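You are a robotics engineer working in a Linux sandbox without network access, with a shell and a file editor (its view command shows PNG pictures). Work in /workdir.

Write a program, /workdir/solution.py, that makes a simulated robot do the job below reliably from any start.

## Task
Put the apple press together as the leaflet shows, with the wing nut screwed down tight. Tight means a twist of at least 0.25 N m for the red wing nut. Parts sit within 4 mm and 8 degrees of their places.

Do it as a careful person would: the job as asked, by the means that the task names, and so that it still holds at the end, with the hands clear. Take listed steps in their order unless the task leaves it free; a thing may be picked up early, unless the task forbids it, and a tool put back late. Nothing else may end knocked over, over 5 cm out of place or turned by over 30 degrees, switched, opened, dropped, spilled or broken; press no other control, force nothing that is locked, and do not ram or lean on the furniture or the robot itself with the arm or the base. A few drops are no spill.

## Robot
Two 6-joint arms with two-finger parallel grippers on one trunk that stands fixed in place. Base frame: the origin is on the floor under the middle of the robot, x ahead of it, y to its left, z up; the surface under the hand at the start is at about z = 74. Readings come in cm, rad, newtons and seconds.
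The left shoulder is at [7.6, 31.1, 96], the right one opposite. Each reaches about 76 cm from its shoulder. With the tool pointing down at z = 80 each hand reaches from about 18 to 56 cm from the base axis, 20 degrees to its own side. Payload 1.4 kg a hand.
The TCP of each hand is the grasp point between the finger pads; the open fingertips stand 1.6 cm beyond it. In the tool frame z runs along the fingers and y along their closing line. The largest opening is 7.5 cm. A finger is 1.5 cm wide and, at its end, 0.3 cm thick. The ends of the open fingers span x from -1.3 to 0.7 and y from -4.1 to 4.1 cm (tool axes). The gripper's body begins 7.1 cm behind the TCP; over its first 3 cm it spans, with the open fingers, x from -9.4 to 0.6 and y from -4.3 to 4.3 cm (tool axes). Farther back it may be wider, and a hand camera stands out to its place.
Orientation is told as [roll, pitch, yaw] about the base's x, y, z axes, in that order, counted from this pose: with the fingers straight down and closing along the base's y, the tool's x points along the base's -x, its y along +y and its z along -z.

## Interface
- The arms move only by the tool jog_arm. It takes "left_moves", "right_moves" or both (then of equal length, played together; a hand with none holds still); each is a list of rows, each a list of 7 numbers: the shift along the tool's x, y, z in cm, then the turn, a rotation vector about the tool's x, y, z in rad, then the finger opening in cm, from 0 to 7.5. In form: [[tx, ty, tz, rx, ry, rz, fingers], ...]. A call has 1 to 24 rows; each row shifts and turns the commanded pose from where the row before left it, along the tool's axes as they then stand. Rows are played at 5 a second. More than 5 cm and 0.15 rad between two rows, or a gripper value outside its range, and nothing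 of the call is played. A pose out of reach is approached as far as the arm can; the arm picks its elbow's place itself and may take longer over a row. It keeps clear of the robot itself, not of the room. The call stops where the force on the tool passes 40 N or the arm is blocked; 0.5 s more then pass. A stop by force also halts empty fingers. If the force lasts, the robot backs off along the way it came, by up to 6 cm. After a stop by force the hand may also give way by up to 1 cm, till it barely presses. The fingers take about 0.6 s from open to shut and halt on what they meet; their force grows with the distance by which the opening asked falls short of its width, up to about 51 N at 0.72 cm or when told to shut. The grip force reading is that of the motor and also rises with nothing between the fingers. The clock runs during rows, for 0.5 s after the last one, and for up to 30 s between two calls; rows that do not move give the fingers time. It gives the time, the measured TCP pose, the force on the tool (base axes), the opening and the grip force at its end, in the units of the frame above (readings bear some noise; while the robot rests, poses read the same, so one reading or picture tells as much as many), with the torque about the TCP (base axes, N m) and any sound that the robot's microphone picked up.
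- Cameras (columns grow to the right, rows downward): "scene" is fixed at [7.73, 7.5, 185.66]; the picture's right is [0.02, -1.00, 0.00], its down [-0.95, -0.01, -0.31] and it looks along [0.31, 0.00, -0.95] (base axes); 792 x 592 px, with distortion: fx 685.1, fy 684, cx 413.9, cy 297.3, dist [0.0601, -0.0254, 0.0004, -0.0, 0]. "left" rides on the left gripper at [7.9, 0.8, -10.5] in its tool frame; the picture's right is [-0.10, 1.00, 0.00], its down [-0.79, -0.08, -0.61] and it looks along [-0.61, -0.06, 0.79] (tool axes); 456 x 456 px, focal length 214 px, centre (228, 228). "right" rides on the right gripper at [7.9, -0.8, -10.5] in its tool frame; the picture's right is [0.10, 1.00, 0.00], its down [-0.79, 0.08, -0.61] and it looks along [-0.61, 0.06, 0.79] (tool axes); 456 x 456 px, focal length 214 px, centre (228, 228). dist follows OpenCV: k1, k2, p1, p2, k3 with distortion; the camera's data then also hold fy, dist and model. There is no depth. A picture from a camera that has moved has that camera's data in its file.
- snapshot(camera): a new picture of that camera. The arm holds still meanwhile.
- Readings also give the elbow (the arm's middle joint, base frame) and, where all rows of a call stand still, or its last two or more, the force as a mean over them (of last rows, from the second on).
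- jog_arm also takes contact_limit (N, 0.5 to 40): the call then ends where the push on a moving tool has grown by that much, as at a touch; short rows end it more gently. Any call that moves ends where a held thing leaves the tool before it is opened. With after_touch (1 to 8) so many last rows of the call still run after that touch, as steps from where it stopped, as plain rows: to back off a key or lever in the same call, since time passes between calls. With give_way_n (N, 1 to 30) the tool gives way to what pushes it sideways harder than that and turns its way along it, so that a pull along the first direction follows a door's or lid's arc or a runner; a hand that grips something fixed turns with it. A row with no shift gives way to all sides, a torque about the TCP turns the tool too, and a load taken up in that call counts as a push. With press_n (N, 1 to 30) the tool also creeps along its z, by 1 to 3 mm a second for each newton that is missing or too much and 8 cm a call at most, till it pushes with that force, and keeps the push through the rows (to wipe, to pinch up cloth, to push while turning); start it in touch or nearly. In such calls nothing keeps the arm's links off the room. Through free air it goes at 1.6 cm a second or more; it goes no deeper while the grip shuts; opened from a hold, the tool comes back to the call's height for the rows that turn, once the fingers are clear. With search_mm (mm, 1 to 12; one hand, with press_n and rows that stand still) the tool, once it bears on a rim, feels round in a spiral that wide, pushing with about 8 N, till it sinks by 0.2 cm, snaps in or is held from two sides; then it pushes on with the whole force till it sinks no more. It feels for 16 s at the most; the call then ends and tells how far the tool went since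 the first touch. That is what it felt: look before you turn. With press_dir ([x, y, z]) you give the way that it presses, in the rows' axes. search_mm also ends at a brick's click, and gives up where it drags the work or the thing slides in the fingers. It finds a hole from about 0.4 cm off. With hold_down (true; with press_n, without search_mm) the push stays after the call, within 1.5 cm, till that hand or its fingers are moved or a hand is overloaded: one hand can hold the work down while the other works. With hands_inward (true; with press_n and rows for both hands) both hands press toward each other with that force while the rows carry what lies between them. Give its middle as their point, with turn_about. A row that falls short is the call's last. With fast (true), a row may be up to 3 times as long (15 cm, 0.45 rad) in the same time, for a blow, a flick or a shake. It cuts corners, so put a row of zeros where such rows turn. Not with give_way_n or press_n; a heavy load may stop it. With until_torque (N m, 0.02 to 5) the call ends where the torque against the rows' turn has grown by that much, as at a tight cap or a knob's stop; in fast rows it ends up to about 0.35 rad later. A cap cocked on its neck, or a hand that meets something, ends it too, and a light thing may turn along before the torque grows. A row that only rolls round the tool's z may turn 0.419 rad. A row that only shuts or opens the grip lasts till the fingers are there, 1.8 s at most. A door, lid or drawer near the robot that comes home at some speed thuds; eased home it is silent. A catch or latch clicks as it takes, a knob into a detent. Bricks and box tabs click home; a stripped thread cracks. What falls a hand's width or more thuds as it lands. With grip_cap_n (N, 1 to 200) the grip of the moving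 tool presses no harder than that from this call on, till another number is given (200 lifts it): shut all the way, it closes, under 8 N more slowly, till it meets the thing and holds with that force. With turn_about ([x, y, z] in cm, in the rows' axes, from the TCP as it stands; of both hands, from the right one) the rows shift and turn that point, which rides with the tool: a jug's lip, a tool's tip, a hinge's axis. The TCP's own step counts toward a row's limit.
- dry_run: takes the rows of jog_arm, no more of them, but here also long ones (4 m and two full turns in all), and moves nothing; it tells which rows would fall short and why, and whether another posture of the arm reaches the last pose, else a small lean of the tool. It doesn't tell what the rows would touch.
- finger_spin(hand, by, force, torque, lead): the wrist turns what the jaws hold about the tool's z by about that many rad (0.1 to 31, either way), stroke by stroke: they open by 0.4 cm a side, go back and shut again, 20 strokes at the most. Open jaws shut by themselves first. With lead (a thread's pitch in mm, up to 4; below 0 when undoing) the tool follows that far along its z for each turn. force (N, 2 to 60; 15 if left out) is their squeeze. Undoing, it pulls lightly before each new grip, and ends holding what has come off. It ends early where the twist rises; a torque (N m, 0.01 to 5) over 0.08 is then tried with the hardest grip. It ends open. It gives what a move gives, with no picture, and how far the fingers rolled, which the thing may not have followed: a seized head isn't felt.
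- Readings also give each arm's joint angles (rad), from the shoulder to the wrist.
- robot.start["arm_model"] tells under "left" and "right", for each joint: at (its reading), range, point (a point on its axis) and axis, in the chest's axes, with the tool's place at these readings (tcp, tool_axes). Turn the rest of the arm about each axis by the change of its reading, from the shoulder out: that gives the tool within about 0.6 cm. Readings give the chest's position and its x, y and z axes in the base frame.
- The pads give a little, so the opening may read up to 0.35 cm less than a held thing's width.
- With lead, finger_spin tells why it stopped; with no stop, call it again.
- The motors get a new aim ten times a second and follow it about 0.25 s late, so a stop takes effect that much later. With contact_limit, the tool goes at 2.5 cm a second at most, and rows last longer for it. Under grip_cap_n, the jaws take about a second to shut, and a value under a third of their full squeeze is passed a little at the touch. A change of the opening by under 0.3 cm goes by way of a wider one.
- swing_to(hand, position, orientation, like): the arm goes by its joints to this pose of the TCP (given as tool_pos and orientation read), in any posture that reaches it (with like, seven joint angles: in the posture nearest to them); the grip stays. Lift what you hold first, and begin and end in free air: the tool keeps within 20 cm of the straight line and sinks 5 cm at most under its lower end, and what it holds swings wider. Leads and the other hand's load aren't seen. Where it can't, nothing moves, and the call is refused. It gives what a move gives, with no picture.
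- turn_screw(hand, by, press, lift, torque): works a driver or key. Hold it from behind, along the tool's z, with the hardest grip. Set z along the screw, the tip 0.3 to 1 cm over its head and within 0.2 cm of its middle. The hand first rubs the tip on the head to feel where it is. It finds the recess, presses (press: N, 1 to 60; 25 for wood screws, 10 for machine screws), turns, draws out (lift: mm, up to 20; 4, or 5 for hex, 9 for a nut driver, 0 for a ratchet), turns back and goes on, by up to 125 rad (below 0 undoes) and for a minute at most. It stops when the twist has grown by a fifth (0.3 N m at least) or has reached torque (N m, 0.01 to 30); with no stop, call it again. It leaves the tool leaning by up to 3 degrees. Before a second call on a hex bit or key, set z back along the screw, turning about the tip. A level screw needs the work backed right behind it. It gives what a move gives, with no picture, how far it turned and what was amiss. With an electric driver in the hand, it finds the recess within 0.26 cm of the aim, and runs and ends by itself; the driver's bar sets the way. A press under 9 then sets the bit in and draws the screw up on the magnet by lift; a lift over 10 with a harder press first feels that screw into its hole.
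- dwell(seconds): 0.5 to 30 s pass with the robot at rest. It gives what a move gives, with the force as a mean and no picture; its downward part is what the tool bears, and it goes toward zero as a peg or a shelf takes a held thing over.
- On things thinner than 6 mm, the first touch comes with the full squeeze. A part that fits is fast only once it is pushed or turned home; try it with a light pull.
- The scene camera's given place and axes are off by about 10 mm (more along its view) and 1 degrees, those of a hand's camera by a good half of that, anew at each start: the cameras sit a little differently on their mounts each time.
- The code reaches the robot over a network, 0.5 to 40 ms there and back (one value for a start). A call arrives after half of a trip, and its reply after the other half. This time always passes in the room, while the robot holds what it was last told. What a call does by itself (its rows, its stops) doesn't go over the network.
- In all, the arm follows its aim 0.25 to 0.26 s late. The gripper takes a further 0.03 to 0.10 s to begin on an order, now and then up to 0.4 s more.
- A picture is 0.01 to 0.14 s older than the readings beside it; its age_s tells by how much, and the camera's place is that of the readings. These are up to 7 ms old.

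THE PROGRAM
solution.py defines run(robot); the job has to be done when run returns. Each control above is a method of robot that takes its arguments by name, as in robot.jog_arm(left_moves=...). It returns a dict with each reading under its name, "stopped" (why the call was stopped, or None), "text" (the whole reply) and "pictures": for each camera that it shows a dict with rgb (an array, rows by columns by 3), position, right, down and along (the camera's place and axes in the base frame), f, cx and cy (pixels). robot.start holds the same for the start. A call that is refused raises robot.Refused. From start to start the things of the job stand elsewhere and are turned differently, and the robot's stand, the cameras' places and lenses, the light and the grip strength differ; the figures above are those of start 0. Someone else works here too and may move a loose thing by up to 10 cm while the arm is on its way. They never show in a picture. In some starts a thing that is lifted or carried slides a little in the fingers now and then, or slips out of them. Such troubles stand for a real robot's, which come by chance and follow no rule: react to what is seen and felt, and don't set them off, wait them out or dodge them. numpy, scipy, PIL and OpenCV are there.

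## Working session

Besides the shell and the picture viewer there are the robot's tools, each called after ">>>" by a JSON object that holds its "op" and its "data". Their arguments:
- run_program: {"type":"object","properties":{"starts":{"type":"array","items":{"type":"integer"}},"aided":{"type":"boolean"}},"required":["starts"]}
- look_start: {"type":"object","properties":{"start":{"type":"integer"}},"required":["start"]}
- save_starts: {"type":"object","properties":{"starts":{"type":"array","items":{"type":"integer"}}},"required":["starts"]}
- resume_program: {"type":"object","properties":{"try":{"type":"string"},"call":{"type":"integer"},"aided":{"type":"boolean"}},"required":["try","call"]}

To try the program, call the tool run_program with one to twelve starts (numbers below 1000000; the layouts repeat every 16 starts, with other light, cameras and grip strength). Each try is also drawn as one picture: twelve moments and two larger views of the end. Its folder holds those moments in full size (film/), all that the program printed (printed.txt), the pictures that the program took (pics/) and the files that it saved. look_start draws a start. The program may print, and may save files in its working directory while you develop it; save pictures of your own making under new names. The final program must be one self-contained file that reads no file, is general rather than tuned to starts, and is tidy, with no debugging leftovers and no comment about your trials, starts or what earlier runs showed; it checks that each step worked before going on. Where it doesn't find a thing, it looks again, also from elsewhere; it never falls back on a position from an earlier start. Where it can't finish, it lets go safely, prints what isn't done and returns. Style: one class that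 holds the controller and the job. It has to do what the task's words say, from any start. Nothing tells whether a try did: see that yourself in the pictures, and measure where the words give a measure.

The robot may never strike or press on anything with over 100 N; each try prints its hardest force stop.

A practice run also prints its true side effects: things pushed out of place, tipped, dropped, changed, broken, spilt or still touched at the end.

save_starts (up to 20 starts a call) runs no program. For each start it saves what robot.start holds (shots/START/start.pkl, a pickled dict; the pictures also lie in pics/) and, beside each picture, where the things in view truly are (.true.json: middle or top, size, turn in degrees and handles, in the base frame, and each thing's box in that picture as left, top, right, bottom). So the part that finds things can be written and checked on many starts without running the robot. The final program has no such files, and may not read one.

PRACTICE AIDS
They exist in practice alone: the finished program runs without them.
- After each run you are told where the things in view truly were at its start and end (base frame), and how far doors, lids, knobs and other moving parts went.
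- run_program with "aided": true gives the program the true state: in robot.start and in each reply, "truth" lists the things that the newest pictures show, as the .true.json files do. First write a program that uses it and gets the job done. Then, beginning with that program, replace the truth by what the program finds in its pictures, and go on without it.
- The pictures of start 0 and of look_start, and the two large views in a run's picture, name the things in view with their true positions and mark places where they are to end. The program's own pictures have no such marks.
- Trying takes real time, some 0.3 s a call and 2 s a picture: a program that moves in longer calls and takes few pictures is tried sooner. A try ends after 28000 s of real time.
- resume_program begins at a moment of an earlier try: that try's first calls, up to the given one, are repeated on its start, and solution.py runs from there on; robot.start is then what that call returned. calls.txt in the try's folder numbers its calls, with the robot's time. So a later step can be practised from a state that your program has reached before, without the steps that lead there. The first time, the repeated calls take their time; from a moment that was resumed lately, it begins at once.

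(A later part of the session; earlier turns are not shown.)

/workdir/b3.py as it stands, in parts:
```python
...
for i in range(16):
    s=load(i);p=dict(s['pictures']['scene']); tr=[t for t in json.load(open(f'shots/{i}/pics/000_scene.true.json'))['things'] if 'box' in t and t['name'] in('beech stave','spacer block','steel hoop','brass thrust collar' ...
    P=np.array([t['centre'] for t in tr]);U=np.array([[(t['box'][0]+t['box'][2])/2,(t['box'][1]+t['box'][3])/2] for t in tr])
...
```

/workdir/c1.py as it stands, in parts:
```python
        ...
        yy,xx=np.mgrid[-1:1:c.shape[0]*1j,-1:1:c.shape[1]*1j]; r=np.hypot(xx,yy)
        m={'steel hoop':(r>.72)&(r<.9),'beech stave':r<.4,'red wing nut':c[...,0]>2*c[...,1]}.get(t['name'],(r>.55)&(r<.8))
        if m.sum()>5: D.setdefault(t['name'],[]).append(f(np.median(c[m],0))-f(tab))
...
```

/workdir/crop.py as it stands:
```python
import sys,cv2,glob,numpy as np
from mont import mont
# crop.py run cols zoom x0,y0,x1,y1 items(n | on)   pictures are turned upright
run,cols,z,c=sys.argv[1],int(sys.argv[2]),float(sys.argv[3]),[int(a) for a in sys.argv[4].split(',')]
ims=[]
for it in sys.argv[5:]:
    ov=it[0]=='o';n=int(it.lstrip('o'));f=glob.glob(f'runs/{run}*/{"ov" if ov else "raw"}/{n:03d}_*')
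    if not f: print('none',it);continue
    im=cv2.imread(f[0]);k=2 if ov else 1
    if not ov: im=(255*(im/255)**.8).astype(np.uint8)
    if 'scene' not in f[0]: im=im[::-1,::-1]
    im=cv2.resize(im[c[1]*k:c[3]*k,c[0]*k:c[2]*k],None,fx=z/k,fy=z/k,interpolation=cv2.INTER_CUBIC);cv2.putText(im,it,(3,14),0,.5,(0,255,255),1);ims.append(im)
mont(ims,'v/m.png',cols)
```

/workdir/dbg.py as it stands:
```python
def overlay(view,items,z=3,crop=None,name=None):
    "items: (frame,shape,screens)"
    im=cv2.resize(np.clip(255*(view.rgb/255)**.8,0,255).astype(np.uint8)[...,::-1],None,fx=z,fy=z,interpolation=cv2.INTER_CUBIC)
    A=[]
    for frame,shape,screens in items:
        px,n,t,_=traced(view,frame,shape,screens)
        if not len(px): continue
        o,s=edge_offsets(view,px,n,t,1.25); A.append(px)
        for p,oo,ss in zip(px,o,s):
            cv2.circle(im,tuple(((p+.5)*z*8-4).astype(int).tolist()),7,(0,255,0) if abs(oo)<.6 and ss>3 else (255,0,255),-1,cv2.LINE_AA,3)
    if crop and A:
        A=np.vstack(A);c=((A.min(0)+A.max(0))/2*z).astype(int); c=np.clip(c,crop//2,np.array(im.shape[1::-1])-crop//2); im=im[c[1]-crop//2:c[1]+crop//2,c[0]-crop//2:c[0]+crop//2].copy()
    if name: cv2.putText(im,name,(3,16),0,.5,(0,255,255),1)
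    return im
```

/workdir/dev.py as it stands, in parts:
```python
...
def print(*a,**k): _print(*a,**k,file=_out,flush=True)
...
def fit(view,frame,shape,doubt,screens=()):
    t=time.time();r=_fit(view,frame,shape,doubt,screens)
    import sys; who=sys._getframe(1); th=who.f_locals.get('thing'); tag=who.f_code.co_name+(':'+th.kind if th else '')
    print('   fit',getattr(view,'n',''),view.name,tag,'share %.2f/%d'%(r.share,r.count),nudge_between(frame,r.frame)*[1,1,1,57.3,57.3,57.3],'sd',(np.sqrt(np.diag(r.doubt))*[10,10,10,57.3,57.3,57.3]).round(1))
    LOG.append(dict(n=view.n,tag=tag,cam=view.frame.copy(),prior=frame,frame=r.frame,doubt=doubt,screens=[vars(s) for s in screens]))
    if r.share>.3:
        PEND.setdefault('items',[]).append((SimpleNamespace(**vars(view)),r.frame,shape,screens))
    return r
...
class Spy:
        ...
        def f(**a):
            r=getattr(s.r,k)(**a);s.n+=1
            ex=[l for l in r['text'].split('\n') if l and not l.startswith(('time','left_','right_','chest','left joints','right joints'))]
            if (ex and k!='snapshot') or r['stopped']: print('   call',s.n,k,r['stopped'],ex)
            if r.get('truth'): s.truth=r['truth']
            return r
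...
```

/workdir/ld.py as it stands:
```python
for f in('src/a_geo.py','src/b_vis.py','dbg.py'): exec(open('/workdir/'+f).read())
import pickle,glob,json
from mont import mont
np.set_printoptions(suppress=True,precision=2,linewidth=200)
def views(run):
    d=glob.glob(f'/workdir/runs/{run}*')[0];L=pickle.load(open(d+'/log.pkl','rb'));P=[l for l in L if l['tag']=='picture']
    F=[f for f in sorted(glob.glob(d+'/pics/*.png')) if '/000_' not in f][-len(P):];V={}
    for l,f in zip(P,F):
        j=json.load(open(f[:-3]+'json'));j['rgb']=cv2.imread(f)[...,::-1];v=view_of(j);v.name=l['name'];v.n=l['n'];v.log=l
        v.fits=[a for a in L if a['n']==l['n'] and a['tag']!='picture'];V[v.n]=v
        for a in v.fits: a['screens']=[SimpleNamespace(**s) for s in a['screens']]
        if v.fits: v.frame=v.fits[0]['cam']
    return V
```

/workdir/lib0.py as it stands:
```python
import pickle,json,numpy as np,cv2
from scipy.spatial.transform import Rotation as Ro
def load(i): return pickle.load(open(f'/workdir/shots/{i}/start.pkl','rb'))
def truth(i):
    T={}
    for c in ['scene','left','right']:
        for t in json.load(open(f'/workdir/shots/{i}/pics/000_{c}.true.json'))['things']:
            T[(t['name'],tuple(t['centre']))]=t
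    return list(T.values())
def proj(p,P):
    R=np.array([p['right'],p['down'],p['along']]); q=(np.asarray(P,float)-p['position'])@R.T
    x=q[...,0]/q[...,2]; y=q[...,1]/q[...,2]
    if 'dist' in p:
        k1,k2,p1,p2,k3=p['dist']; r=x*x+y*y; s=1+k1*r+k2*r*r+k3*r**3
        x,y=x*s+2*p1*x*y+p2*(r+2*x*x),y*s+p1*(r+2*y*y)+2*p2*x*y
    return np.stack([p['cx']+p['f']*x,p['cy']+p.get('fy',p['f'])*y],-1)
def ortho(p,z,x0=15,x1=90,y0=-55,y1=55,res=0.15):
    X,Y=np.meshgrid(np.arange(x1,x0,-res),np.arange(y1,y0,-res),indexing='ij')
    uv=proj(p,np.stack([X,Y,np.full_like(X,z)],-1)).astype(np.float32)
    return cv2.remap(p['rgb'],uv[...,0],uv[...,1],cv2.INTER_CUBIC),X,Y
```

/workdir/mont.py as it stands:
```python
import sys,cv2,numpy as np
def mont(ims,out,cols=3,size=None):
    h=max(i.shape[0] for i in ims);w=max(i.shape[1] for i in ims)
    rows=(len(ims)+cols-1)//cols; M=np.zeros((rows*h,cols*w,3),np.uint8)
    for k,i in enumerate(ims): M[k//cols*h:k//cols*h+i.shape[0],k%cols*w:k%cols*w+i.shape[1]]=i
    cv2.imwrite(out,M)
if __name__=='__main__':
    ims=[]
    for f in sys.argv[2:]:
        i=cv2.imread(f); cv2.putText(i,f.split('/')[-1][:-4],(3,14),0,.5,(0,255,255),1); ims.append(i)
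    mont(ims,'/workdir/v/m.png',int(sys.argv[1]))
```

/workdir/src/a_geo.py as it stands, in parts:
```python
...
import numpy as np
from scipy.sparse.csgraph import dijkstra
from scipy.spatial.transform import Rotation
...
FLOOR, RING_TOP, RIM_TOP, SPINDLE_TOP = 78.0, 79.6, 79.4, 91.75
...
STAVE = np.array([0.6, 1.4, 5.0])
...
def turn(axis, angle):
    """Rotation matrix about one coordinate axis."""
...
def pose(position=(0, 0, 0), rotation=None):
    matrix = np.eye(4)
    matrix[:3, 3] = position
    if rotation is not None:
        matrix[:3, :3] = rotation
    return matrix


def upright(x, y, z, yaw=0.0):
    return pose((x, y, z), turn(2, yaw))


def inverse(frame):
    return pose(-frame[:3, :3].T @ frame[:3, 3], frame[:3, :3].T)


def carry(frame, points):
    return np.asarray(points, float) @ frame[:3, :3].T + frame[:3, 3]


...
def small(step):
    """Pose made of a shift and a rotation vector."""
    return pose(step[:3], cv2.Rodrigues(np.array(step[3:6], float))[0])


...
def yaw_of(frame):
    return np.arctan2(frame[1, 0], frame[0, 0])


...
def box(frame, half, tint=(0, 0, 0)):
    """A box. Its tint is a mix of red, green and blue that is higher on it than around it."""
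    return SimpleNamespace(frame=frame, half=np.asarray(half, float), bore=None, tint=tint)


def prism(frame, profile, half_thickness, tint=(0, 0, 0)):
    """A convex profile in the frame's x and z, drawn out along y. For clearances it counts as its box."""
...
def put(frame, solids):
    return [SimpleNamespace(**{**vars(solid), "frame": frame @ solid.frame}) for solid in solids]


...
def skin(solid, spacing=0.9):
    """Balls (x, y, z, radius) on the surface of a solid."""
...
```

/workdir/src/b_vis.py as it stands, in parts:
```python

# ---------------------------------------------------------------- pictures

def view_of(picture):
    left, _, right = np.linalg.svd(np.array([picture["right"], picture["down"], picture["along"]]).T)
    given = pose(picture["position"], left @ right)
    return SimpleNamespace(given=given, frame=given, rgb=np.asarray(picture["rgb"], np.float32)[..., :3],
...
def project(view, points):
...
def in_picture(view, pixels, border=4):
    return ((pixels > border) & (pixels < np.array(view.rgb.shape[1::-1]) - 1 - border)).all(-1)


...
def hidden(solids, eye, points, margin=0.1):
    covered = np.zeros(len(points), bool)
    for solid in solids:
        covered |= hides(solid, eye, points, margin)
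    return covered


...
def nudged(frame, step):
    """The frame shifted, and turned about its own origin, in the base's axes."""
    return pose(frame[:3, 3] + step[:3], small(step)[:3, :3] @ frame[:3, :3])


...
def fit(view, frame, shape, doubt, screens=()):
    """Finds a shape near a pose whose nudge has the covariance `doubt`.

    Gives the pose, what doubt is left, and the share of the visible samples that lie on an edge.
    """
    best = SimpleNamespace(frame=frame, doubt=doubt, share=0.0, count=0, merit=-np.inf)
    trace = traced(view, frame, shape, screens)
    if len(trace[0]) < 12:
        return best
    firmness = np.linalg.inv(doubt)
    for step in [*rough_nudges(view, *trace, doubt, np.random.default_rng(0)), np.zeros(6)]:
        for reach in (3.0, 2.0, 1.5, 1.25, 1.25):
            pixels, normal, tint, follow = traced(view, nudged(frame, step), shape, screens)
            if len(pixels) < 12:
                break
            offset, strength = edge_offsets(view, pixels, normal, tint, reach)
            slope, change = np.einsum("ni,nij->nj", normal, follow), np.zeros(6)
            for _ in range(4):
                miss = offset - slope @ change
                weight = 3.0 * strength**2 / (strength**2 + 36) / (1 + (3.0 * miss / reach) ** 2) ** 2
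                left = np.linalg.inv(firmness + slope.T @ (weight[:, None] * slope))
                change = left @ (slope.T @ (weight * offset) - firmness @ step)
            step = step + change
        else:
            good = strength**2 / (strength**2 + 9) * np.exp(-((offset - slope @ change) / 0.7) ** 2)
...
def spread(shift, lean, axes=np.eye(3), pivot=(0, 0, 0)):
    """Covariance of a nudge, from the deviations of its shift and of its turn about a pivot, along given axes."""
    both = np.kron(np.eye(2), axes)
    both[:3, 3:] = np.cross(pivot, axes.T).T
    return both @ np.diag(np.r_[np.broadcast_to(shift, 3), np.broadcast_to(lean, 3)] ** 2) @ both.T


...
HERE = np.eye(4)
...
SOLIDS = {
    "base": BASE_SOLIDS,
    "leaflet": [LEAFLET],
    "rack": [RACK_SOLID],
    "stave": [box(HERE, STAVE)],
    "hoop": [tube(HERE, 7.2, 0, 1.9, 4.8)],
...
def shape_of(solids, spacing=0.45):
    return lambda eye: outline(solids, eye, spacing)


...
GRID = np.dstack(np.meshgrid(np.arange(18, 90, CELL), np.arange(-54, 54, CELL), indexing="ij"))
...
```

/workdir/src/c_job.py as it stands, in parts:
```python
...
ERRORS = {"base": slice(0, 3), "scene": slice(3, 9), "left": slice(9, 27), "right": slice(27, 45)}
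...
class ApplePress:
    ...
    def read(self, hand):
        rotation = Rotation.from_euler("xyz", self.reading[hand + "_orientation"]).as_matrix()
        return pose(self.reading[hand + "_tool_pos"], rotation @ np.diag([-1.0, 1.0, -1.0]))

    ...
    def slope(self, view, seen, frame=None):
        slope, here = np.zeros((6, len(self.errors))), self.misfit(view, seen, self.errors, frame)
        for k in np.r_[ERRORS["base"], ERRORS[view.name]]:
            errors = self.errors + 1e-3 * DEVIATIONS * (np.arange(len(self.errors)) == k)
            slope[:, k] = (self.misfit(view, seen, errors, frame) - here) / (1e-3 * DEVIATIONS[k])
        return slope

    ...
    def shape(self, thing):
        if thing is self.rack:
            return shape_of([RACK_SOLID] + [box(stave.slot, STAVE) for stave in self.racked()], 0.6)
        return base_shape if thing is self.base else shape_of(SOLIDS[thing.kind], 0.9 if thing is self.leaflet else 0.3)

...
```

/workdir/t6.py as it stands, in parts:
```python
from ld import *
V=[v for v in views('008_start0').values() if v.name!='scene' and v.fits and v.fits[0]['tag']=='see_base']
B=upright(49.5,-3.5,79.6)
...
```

```bash
cd /workdir; cat > t8.py <<'P'
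from ld import *
from lib0 import truth,load
KIND={'beech stave':('stave',0),'steel hoop':('hoop',.95),'round pressing plate':('plate',2.15),'spacer block':('spacer',1.75),'brass thrust collar':('collar',.6),'red wing nut':('nut',1.5)}
def tframe(t):
    k,m=KIND[t['name']];return k,upright(t['centre'][0],t['centre'][1],t['centre'][2]-m,np.radians(t['yaw']))
def measure(v,T,extra,hand):
    "colour of the inner pixels of each thing"
    eye=v.frame[:3,3];logs=np.log(cv2.GaussianBlur(v.rgb,(0,0),.6).clip(0)+6);col=logs[...,[0,2,1]]-logs[...,[1,1,1]]*[1,1,0]
    pts=np.dstack([GRID,np.full(GRID.shape[:2],74.)])[::3,::3].reshape(-1,3);px=project(v,pts);ok=in_picture(v,px)&((pts-eye)@v.frame[:3,2]>1)
    S=[(k,put(f,SOLIDS[k])) for k,f in T];al=sum([s for _,s in S],[])+extra
    ok[ok]=~hidden(al,eye,pts[ok],.5);c=col[px[ok,1].astype(int),px[ok,0].astype(int)];P=pts[ok]
    w=(abs(c[:,0])<.4)&(c[:,2]>3.5)&(abs(P[:,:2]-[48,0])<[22,44]).all(1)
    if w.sum()<50: return []
    tab=np.median(c[w],0);out=[('table',c[w]-tab)]
    for k,s in S:
        p=skin(s[0],.3)[:,:3];p=s[0].frame[:3,3]+.8*(p-s[0].frame[:3,3])
        if k in('plate','hoop'): p=carry(s[0].frame,[((3.6 if k=='plate' else 6)*np.cos(a),(3.6 if k=='plate' else 6)*np.sin(a),.9) for a in np.arange(0,6.3,.1)])
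        px=project(v,p);ok=in_picture(v,px)&((p-eye)@v.frame[:3,2]>1)&~hidden([a for a in al if a is not s[0]],eye,p,.3)
        if ok.sum()>30: out.append((k,col[np.rint(px[ok,1]).astype(int),np.rint(px[ok,0]).astype(int)]-tab))
    return out
import collections
for run in('018_start3','018_start4','018_start6','018_start12','008_start0'):
  d=glob.glob(f'runs/{run}')[0];L=pickle.load(open(d+'/log.pkl','rb'));R=collections.defaultdict(lambda:collections.defaultdict(list))
  for n,v in views(run).items():
    if not v.fits or not v.log.get('truth'): continue
    T=[tframe(t) for t in v.log['truth'] if t['name'] in KIND and t['tilt']<3]
    extra=[s for s in v.fits[0]['screens'] if s.half.max()>5.1 or s.half.max()==0 or (s.bore==0 and s.half[0]>3)]
    for k,c in measure(v,T,[s for s in extra if not(s.bore==4.8)],0): R[v.name=='scene'][k].append(np.percentile(c,[15,50,85],axis=0))
  for sc in R:
    print(run,'scene' if sc else 'hand')
    for k,a in R[sc].items():
        a=np.array(a);print('  %-7s'%k,len(a),*['%s'%np.r_[np.percentile(a[:,1,j],5),np.median(a[:,:,j],0),np.percentile(a[:,1,j],95)] for j in range(3)])
P
python3 t8.py
```

```text
018_start3 scene
  table   2 [ 0.   -0.03  0.    0.06  0.  ] [ 0.   -0.24  0.    0.06  0.  ] [ 0.   -0.5   0.    0.26  0.  ]
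  stave   20 [0.13 0.11 0.18 0.26 0.26] [-1.15 -1.17 -0.68 -0.32 -0.36] [-0.86 -0.58 -0.25  0.18  0.24]
  hoop    2 [-0.09 -0.1  -0.03  0.    0.04] [-0.21 -0.25 -0.08  0.05  0.04] [-0.56 -0.55 -0.31 -0.02 -0.05]
  plate   2 [0.2  0.16 0.26 0.35 0.32] [-0.93 -1.21 -0.89 -0.4  -0.85] [-0.14 -0.56 -0.13 -0.01 -0.11]
  spacer  4 [0.29 0.17 0.3  0.33 0.3 ] [-0.65 -0.71 -0.6  -0.26 -0.57] [ 0.02 -0.17  0.06  0.13  0.08]
  collar  2 [0.08 0.04 0.11 0.15 0.13] [-0.99 -1.25 -0.71 -0.29 -0.44] [ 0.23 -0.03  0.24  0.27  0.25]
  nut     2 [0.74 0.34 1.25 2.02 1.75] [-0.06 -0.08  0.05  0.17  0.15] [-1.77 -2.3  -1.29 -0.5  -0.82]
018_start3 hand
  table   66 [ 0.   -0.04  0.    0.04  0.  ] [ 0.   -0.13  0.    0.08  0.  ] [ 0.   -0.3   0.    0.33  0.  ]
  stave   292 [0.04 0.07 0.14 0.21 0.29] [-1.29 -0.91 -0.5  -0.16  0.02] [-0.86 -0.14  0.14  0.37  0.98]
  hoop    16 [-0.17 -0.14 -0.13 -0.11 -0.06] [-0.03  0.1   0.19  0.23  0.24] [-0.1   0.04  0.22  0.33  0.45]
  plate   11 [0.11 0.19 0.27 0.35 0.34] [-1.08 -1.03 -0.45 -0.15 -0.05] [-0.4  -0.5  -0.22  0.04  0.2 ]
  spacer  36 [0.31 0.29 0.35 0.46 0.47] [-1.55 -1.57 -1.13 -0.64 -0.62] [-1.14 -1.18 -0.3   0.12  0.3 ]
  collar  16 [-0.09 -0.05 -0.02  0.16  0.06] [-0.34 -0.55 -0.02  0.03  0.09] [ 0.15 -0.36  0.57  0.7   0.84]
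  nut     34 [-0.04  0.24  1.17  1.97  2.12] [-0.09 -0.07  0.07  0.18  0.32] [-2.16 -2.08 -1.13 -0.52 -0.15]
018_start4 scene
  table   5 [ 0.   -0.04  0.    0.04  0.  ] [ 0.   -0.09  0.    0.04  0.  ] [ 0.   -0.21  0.    0.16  0.  ]
  stave   40 [0.1  0.09 0.13 0.19 0.24] [-1.09 -0.63 -0.37 -0.21 -0.23] [-0.36 -0.19  0.12  0.36  0.37]
  hoop    5 [-0.11 -0.11 -0.1  -0.09  0.04] [-0.12  0.03  0.05  0.06  0.06] [-0.45  0.05  0.09  0.12  0.11]
  plate   5 [0.11 0.21 0.34 0.36 0.41] [-1.23 -1.43 -1.23 -0.55 -0.33] [-0.95 -0.47 -0.25 -0.18 -0.22]
  spacer  8 [0.04 0.3  0.33 0.39 0.33] [-1.05 -1.33 -1.02 -0.83 -0.06] [-0.19 -0.6  -0.1  -0.03 -0.05]
  collar  5 [0.03 0.12 0.14 0.22 0.15] [-1.38 -1.68 -1.31 -0.99 -0.25] [-0.24 -0.9  -0.1  -0.06 -0.02]
  nut     5 [0.34 1.36 1.66 1.84 1.68] [0.05 0.03 0.15 0.22 0.17] [-1.53 -2.41 -1.48 -1.28 -0.23]
018_start4 hand
  table   61 [ 0.   -0.02  0.    0.03  0.  ] [ 0.   -0.08  0.    0.04  0.  ] [ 0.   -0.21  0.    0.15  0.  ]
  stave   220 [0.06 0.1  0.14 0.19 0.26] [-1.07 -0.64 -0.37 -0.24 -0.14] [-0.57 -0.24  0.09  0.27  0.57]
  hoop    26 [-0.15 -0.14 -0.11 -0.09  0.02] [-0.01  0.01  0.06  0.11  0.11] [-0.17 -0.    0.19  0.29  0.44]
  spacer  42 [-0.46  0.27  0.34  0.38  0.42] [-1.59 -1.58 -1.25 -0.5  -0.34] [-1.08 -1.07 -0.53 -0.12 -0.07]
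  plate   12 [0.29 0.29 0.31 0.33 0.33] [-1.12 -1.14 -0.93 -0.79 -0.69] [-0.38 -0.42 -0.26 -0.09 -0.04]
  collar  24 [0.1  0.12 0.16 0.27 0.25] [-1.78 -1.74 -1.31 -0.76 -0.44] [-0.61 -0.92 -0.29 -0.06  0.21]
  nut     11 [1.09 0.94 1.42 1.94 1.97] [-0.09 -0.07  0.17  0.2   0.22] [-2.26 -2.49 -1.95 -0.77 -1.21]
018_start6 scene
  table   6 [ 0.   -0.03  0.    0.04  0.  ] [ 0.   -0.11  0.    0.04  0.  ] [ 0.   -0.23  0.    0.14  0.  ]
  stave   60 [0.04 0.1  0.17 0.21 0.2 ] [-0.77 -0.85 -0.57 -0.26 -0.23] [-0.32 -0.3  -0.05  0.22  0.34]
  hoop    6 [-0.1  -0.1  -0.09 -0.08 -0.09] [0.06 0.06 0.07 0.08 0.08] [0.08 0.09 0.13 0.16 0.13]
  plate   6 [0.3  0.3  0.32 0.34 0.32] [-1.09 -1.31 -1.06 -0.93 -0.99] [-0.24 -0.3  -0.18 -0.1  -0.17]
  spacer  12 [0.3  0.28 0.31 0.33 0.32] [-1.09 -1.15 -0.96 -0.68 -0.88] [-0.13 -0.37 -0.09  0.01 -0.06]
  collar  6 [0.11 0.06 0.12 0.19 0.13] [-1.39 -1.81 -1.37 -0.27 -1.17] [-0.27 -0.7  -0.25 -0.12 -0.21]
  nut     6 [1.24 1.01 1.59 1.75 1.61] [-0.13 -0.33 -0.07  0.09 -0.04] [-1.53 -2.44 -1.49 -1.06 -1.25]
018_start6 hand
  table   55 [ 0.   -0.03  0.    0.03  0.  ] [ 0.   -0.1   0.    0.03  0.  ] [ 0.   -0.21  0.    0.13  0.  ]
  stave   276 [0.06 0.09 0.14 0.17 0.24] [-1.11 -0.7  -0.48 -0.23 -0.14] [-0.53 -0.3  -0.08  0.22  0.46]
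  hoop    25 [-0.14 -0.12 -0.11 -0.1  -0.05] [-0.04  0.06  0.09  0.12  0.18] [-0.19  0.04  0.16  0.31  0.38]
  spacer  41 [0.31 0.31 0.37 0.4  0.4 ] [-1.61 -1.69 -1.51 -0.86 -0.83] [-0.94 -0.84 -0.59 -0.22 -0.09]
  collar  33 [-1.38  0.07  0.14  0.18  0.2 ] [-1.56 -1.46 -0.87 -0.21  0.04] [-1.11 -0.77 -0.33 -0.03 -0.09]
  nut     24 [-0.15  1.29  1.66  1.85  1.78] [-0.3  -0.28 -0.11  0.03 -0.03] [-2.31 -2.41 -2.09 -1.24 -0.37]
  plate   6 [0.3  0.27 0.31 0.37 0.39] [-1.19 -1.29 -0.86 -0.44 -0.7 ] [-0.78 -0.7  -0.42 -0.18 -0.25]
018_start12 scene
  table   3 [ 0.   -0.06  0.    0.04  0.  ] [ 0.   -0.11  0.    0.1   0.  ] [ 0.   -0.32  0.    0.3   0.  ]
  stave   14 [0.06 0.12 0.13 0.17 0.26] [-1.3  -1.02 -0.92 -0.46 -0.23] [-0.78 -0.63 -0.48 -0.11 -0.18]
  plate   3 [0.08 0.27 0.29 0.31 0.29] [-0.82 -1.11 -0.82 -0.67 -0.45] [-0.08 -0.27 -0.06  0.06  0.06]
  spacer  6 [0.02 0.26 0.29 0.37 0.34] [-0.81 -1.27 -0.77 -0.58  0.04] [-0.27 -0.83 -0.08  0.1   0.13]
  collar  3 [-0.05  0.06  0.07  0.21  0.07] [-0.57 -0.95 -0.57 -0.5   0.09] [-0.07 -0.34  0.56  0.64  0.59]
  nut     3 [0.23 1.16 1.49 1.81 1.52] [-0.23 -0.08  0.03  0.28  0.05] [-1.65 -2.36 -1.62 -1.12 -0.7 ]
018_start12 hand
  table   32 [ 0.   -0.09  0.    0.05  0.  ] [ 0.   -0.15  0.    0.09  0.  ] [ 0.   -0.34  0.    0.3   0.  ]
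  stave   115 [0.05 0.08 0.12 0.16 0.27] [-1.29 -0.6  -0.34 -0.17 -0.08] [-0.31 -0.15  0.24  0.49  0.91]
  hoop    17 [-0.11 -0.11 -0.09 -0.08 -0.05] [-0.01  0.01  0.05  0.1   0.09] [-0.16  0.03  0.1   0.23  0.18]
  nut     30 [-1.34  0.1   1.03  1.73  1.96] [-0.18 -0.12 -0.05  0.03  0.13] [-1.83 -1.79 -0.93 -0.55 -0.22]
  plate   12 [0.07 0.23 0.27 0.32 0.31] [-0.92 -1.06 -0.63 -0.23  0.01] [-0.23 -0.32 -0.06  0.15  0.16]
  spacer  33 [0.07 0.27 0.33 0.4  0.41] [-1.39 -1.39 -1.   -0.68 -0.19] [-0.94 -0.82 -0.41  0.04  0.04]
  collar  10 [-0.03  0.02  0.09  0.2   0.21] [-1.03 -0.99 -0.43 -0.11  0.01] [-0.56 -0.49  0.36  0.6   0.76]
008_start0 scene
  table   2 [ 0.   -0.02  0.    0.03  0.  ] [ 0.   -0.08  0.    0.03  0.  ] [ 0.   -0.24  0.    0.15  0.  ]
  stave   20 [0.09 0.08 0.14 0.22 0.23] [-0.88 -0.87 -0.36 -0.2  -0.21] [-0.36 -0.47  0.09  0.44  0.38]
  hoop    2 [-0.09 -0.1  -0.06  0.01 -0.02] [-0.07 -0.21 -0.03  0.02  0.01] [-0.31 -0.47 -0.14  0.06  0.02]
  plate   2 [0.06 0.07 0.18 0.33 0.29] [-0.86 -0.99 -0.69 -0.23 -0.51] [-0.24 -0.65 -0.22 -0.12 -0.19]
  spacer  4 [0.29 0.04 0.3  0.35 0.31] [-0.86 -0.95 -0.77 -0.07 -0.57] [-0.15 -0.49 -0.08  0.   -0.02]
  collar  2 [0.02 0.02 0.08 0.15 0.14] [-1.   -1.4  -0.54 -0.06 -0.08] [-0.1  -0.41 -0.07  0.05 -0.03]
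  nut     2 [0.04 0.02 0.15 0.72 0.26] [-0.05 -0.11 -0.04  0.09 -0.02] [-0.61 -0.7  -0.4  -0.14 -0.19]
008_start0 hand
  table   24 [ 0.   -0.07  0.    0.03  0.  ] [ 0.   -0.08  0.    0.03  0.  ] [ 0.   -0.42  0.    0.14  0.  ]
  stave   75 [0.07 0.1  0.14 0.21 0.28] [-1.19 -0.8  -0.34 -0.21 -0.17] [-0.51 -0.39 -0.06  0.21  0.48]
  hoop    15 [-0.09 -0.1  -0.08 -0.07 -0.07] [-0.03 -0.02  0.01  0.05  0.06] [-0.15  0.05  0.1   0.16  0.19]
  spacer  23 [-0.03  0.03  0.32  0.39  0.41] [-1.54 -1.63 -0.83 -0.07 -0.2 ] [-0.86 -0.84 -0.49 -0.04 -0.  ]
  plate   8 [0.12 0.19 0.29 0.34 0.36] [-0.88 -0.85 -0.65 -0.2  -0.18] [-0.91 -0.77 -0.25 -0.13 -0.17]
  nut     8 [-0.01 -0.    0.01  0.03  0.92] [-0.12  0.    0.01  0.03  0.03] [-1.75 -0.25 -0.15 -0.05  0.03]
  collar  9 [0.04 0.11 0.13 0.27 0.17] [-0.76 -1.61 -0.6  -0.46 -0.1 ] [-0.74 -0.95 -0.29  0.28  0.38]
```

```bash
cd /workdir; cat > t9.py <<'P'
from ld import *
import sys
B=json.load(open('bases.json'))
def octa(c,a=.6,b=1.4,h=5.):
    pr=[(a,b-c),(a,c-b),(a-c,-b),(c-a,-b),(-a,c-b),(-a,b-c),(c-a,b),(a-c,b)]
    return [prism(pose(rotation=turn(0,np.pi/2)),pr,h)]
M={'box':[box(HERE,STAVE)],'c.08':octa(.08),'c.15':octa(.15),'b-.03':[box(HERE,STAVE-.03)],'b-.06':[box(HERE,STAVE-.06)]}
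res={k:[] for k in M}
for run in('018_start3','018_start4','018_start6'):
    tb=B[run.split('start')[1]];ax=np.array([round(tb[0]*2)/2,round(tb[1]*2)/2,RING_TOP])
    for n,v in views(run).items():
        ld=[f for f in v.fits if f['tag']=='see_load:stave'];b=[f for f in v.fits if f['tag']=='see_base']
        if not ld or not b: continue
        cam=ld[0]['cam'];v.frame=cam
        rel=lambda f:carry(inverse(inverse(b[0]['cam'])@b[0]['frame'])@inverse(cam)@f,(0,0,0))
        T=[t for t in v.log['truth'] if 'stave' in t['name']];t=min(T,key=lambda t:np.linalg.norm(np.array(t['centre'])-ax-rel(ld[0]['prior'])));tt=np.array(t['centre'])-ax
        h=np.arctan2(cam[1,2],cam[0,2]);R=turn(2,h).T
        for k,S in M.items():
            r=fit(v,ld[0]['prior'],shape_of(S,.3),ld[1]['doubt'],ld[0]['screens'])
            res[k].append(np.r_[10*R@(rel(r.frame)-tt),r.share,r.count,v.log['width'][v.name]>2])
for k,a in res.items():
    a=np.array(a)
    for w in(0,1): s=a[a[:,5]==w];print(k,w,len(s),'median',np.median(s,0)[:5],'sd',s.std(0)[:4])
P
time python3 t9.py; python3 crop.py 018_start4 3 3 150,170,300,420 48 75 228
```

```text
box 0 40 median [ 1.58  0.02 -0.75  0.84 53.5 ] sd [2.92 0.47 1.46 0.06]
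box 1 3 median [ 0.35  0.06  0.03  0.83 47.  ] sd [2.05 0.38 0.61 0.04]
c.08 0 40 median [ 1.85  0.04 -0.55  0.84 55.  ] sd [3.04 0.48 1.8  0.06]
c.08 1 3 median [ 1.01  0.37  0.02  0.85 44.  ] sd [1.1  0.18 0.32 0.01]
c.15 0 40 median [ 1.56 -0.04 -0.48  0.85 56.5 ] sd [2.88 0.55 1.58 0.06]
c.15 1 3 median [-1.55 -0.01  0.25  0.84 44.  ] sd [1.53 0.26 0.49 0.02]
b-.03 0 40 median [ 0.7   0.06 -0.16  0.85 60.5 ] sd [3.23 0.57 0.95 0.06]
b-.03 1 3 median [ 0.46  0.55  0.65  0.85 45.  ] sd [1.7  0.22 0.4  0.02]
b-.06 0 40 median [-0.5  -0.02  0.43  0.86 61.5 ] sd [2.61 0.7  1.05 0.06]
b-.06 1 3 median [-1.09  0.73  0.97  0.83 43.  ] sd [2.66 0.36 0.59 0.01]
real	0m19.794s
user	0m33.408s
sys	0m0.867s
```

View /workdir/v/m.png

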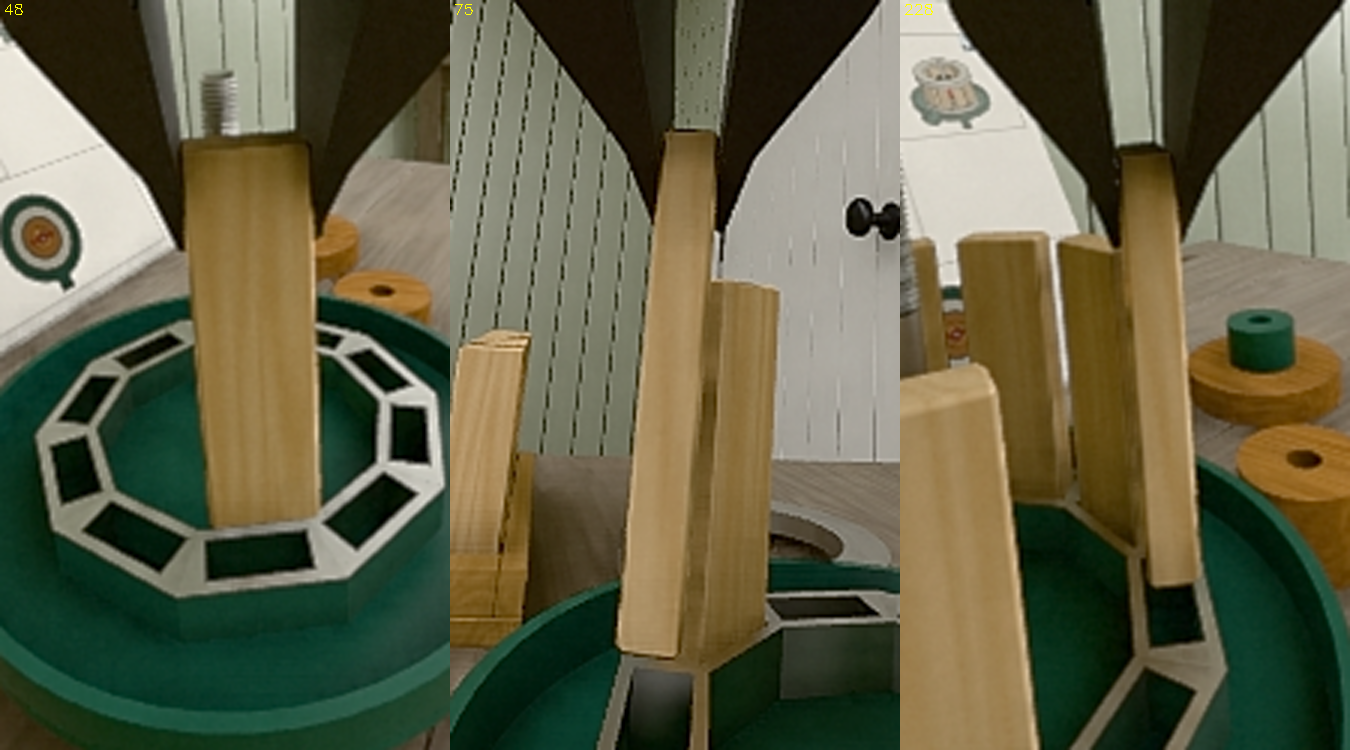

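```bash
cd /workdir; python3 - <<'P'
s=open('src/b_vis.py').read()
old=s[s.index("            slope, change = np.einsum(\"ni,nij->nj\", normal, follow), np.zeros(6)"):s.index("    return best\n\n\ndef spread")]
new='''            slope, change = np.c_[np.einsum("ni,nij->nj", normal, follow), np.ones(len(pixels))], np.zeros(7)
            for _ in range(4):
                miss = offset - slope @ change
                weight = 3.0 * strength**2 / (strength**2 + 36) / (1 + (3.0 * miss / reach) ** 2) ** 2
                left = np.linalg.inv(block_diag(firmness, EDGE_BIAS**-2) + slope.T @ (weight[:, None] * slope))
                change = left @ (slope.T @ (weight * offset) - np.r_[firmness @ step, 0])
            step = step + change[:6]
        else:
            good = strength**2 / (strength**2 + 9) * np.exp(-((offset - slope @ change) / 0.7) ** 2)
            merit = good.sum() / (len(good) + 20) - 0.003 * (step @ firmness @ step + (change[6] / EDGE_BIAS) ** 2)
            if merit > best.merit:
                best = SimpleNamespace(frame=nudged(frame, step), doubt=left[:6, :6], share=good.mean(), count=len(good),
                                       merit=merit)
'''
s=s.replace(old,new).replace("# ---------------------------------------------------------------- pictures\n","# ---------------------------------------------------------------- pictures\n\nEDGE_BIAS = 0.25  # pixels by which all edges of a thing may show too far in or out\n\n",1)
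open('src/b_vis.py','w').write(s)
s=open('src/a_geo.py').read()
s=s.replace("from scipy.sparse.csgraph","from scipy.linalg import block_diag\nfrom scipy.sparse.csgraph")
open('src/a_geo.py','w').write(s)
P
cat > t9.py <<'P'
from ld import *
import sys
B=json.load(open('bases.json'))
import collections
res=collections.defaultdict(list)
for run in('018_start3','018_start4','018_start6'):
    tb=B[run.split('start')[1]];ax=np.array([round(tb[0]*2)/2,round(tb[1]*2)/2,RING_TOP]);last=-99
    for n,v in views(run).items():
        ld=[f for f in v.fits if f['tag'].startswith('see_load')];b=[f for f in v.fits if f['tag']=='see_base']
        if [f for f in v.fits if f['tag'].startswith('fit_thing')]: last=None
        if not ld or not b or last is not None: continue
        last=n;kind=ld[0]['tag'].split(':')[1];mid={'stave':0,'hoop':.95,'plate':2.15,'spacer':1.75,'collar':.6,'nut':1.5}[kind]
        cam=ld[0]['cam'];v.frame=cam;hand=cam@inverse(v.log['mount'][v.name]@small(v.log['errors'][ERRORS[v.name]][12:])) if 0 else cam@inverse(v.log['mount'][v.name])
        rel=lambda f:carry(inverse(inverse(b[0]['cam'])@b[0]['frame'])@inverse(cam)@f,(0,0,mid))
        pr=ld[0]['prior'];T=[t for t in v.log['truth'] if kind in t['name']];t=min(T,key=lambda t:np.linalg.norm(np.array(t['centre'])-ax-rel(pr)));tt=np.array(t['centre'])-ax
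        R=turn(2,yaw_of(hand));piv=hand[:3,3]-pr[:3,3];out=[10*R.T@(rel(pr)-tt)]
        for eb in(.01,.25,.5):
          EDGE_BIAS=eb
          for name,d in(('steady',spread((.12,.08,.07),.012,R,piv)),('slid',spread((.4,.1,.4),(.02,.1,.02),R,piv))):
            r=fit(v,pr,shape_of(SOLIDS[kind],.3),d,ld[0]['screens']);e=10*R.T@(rel(r.frame)-tt)
            if kind=='stave': res[name,eb].append(np.r_[e,r.merit,(R.T@r.frame[:3,2])[:2]*57.3])
            elif eb==.25: out+=[e,round(r.merit,2)]
        if kind=='stave': res['prior',0].append(np.r_[out[0],0,(R.T@pr[:3,2])[:2]*57.3])
        else: print(run,kind,*out)
for k,a in res.items():
    a=np.array(a);print(k,len(a),'mean',a.mean(0),'sd',a.std(0))
print((np.array(res['slid',.25])-res['steady',.25])[:,3])
P
time python3 t9.py
```

```text
018_start3 hoop [ 3.48 -0.79 -5.79] [ 3.21 -1.08 -6.19] 0.18 [ 0.77 -1.02  1.  ] 0.48
018_start3 plate [ 0.21 -0.82  0.23] [0.68 0.45 0.04] 0.78 [0.68 0.46 0.04] 0.78
018_start3 spacer [ 0.05 -1.28 -0.06] [ 0.05 -0.22 -0.21] 0.65 [-0.25 -0.25 -0.47] 0.66
018_start4 hoop [-2.83  0.53 -2.59] [-0.91 -0.03 -0.47] 0.58 [ 0.87  0.06 -0.1 ] 0.58
018_start4 plate [-1.17  0.78  0.11] [-0.03 -0.43  0.54] 0.73 [ 0.02 -0.42  0.51] 0.74
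018_start4 spacer [-0.62  0.65  5.17] [-0.3  -0.1   3.81] 0.29 [-0.19 -0.47  0.45] 0.72
018_start6 hoop [ 1.72  0.54 -4.09] [-1.15  0.92  0.13] 0.55 [ 0.11 -0.39  0.81] 0.51
018_start6 plate [0.9  0.71 0.14] [-0.53  0.24  0.03] 0.61 [-0.7   0.26 -0.02] 0.61
018_start6 spacer [-0.48  0.59 -0.88] [-0.34  0.27 -0.17] 0.53 [-0.32  0.24 -0.18] 0.55
('steady', 0.01) 30 mean [-0.42  0.01 -0.14  0.55  0.09  0.15] sd [0.89 0.39 0.78 0.08 0.34 0.47]
('slid', 0.01) 30 mean [-1.58  0.   -0.76  0.58  0.23  0.17] sd [1.77 0.36 1.   0.08 1.34 0.49]
('steady', 0.25) 30 mean [-0.42  0.01 -0.14  0.55  0.09  0.15] sd [0.89 0.39 0.78 0.08 0.34 0.47]
('slid', 0.25) 30 mean [-1.58  0.   -0.76  0.58  0.23  0.17] sd [1.77 0.36 1.   0.08 1.34 0.49]
('steady', 0.5) 30 mean [-0.42  0.01 -0.14  0.55  0.09  0.15] sd [0.89 0.39 0.78 0.08 0.34 0.47]
('slid', 0.5) 30 mean [-1.58  0.   -0.76  0.58  0.23  0.17] sd [1.77 0.36 1.   0.08 1.34 0.49]
('prior', 0) 30 mean [ 0.34  0.32 -0.51  0.   -0.06  0.02] sd [0.9  0.9  0.95 0.   0.27 0.32]
[ 0.02  0.01  0.    0.1   0.02  0.02 -0.    0.01 -0.01  0.03  0.02  0.06  0.03  0.    0.04  0.09  0.    0.01  0.07  0.01  0.03  0.04  0.01  0.05  0.02 -0.    0.02 -0.    0.02  0.04]
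real	0m24.102s
user	0m43.729s
sys	0m1.053s
```

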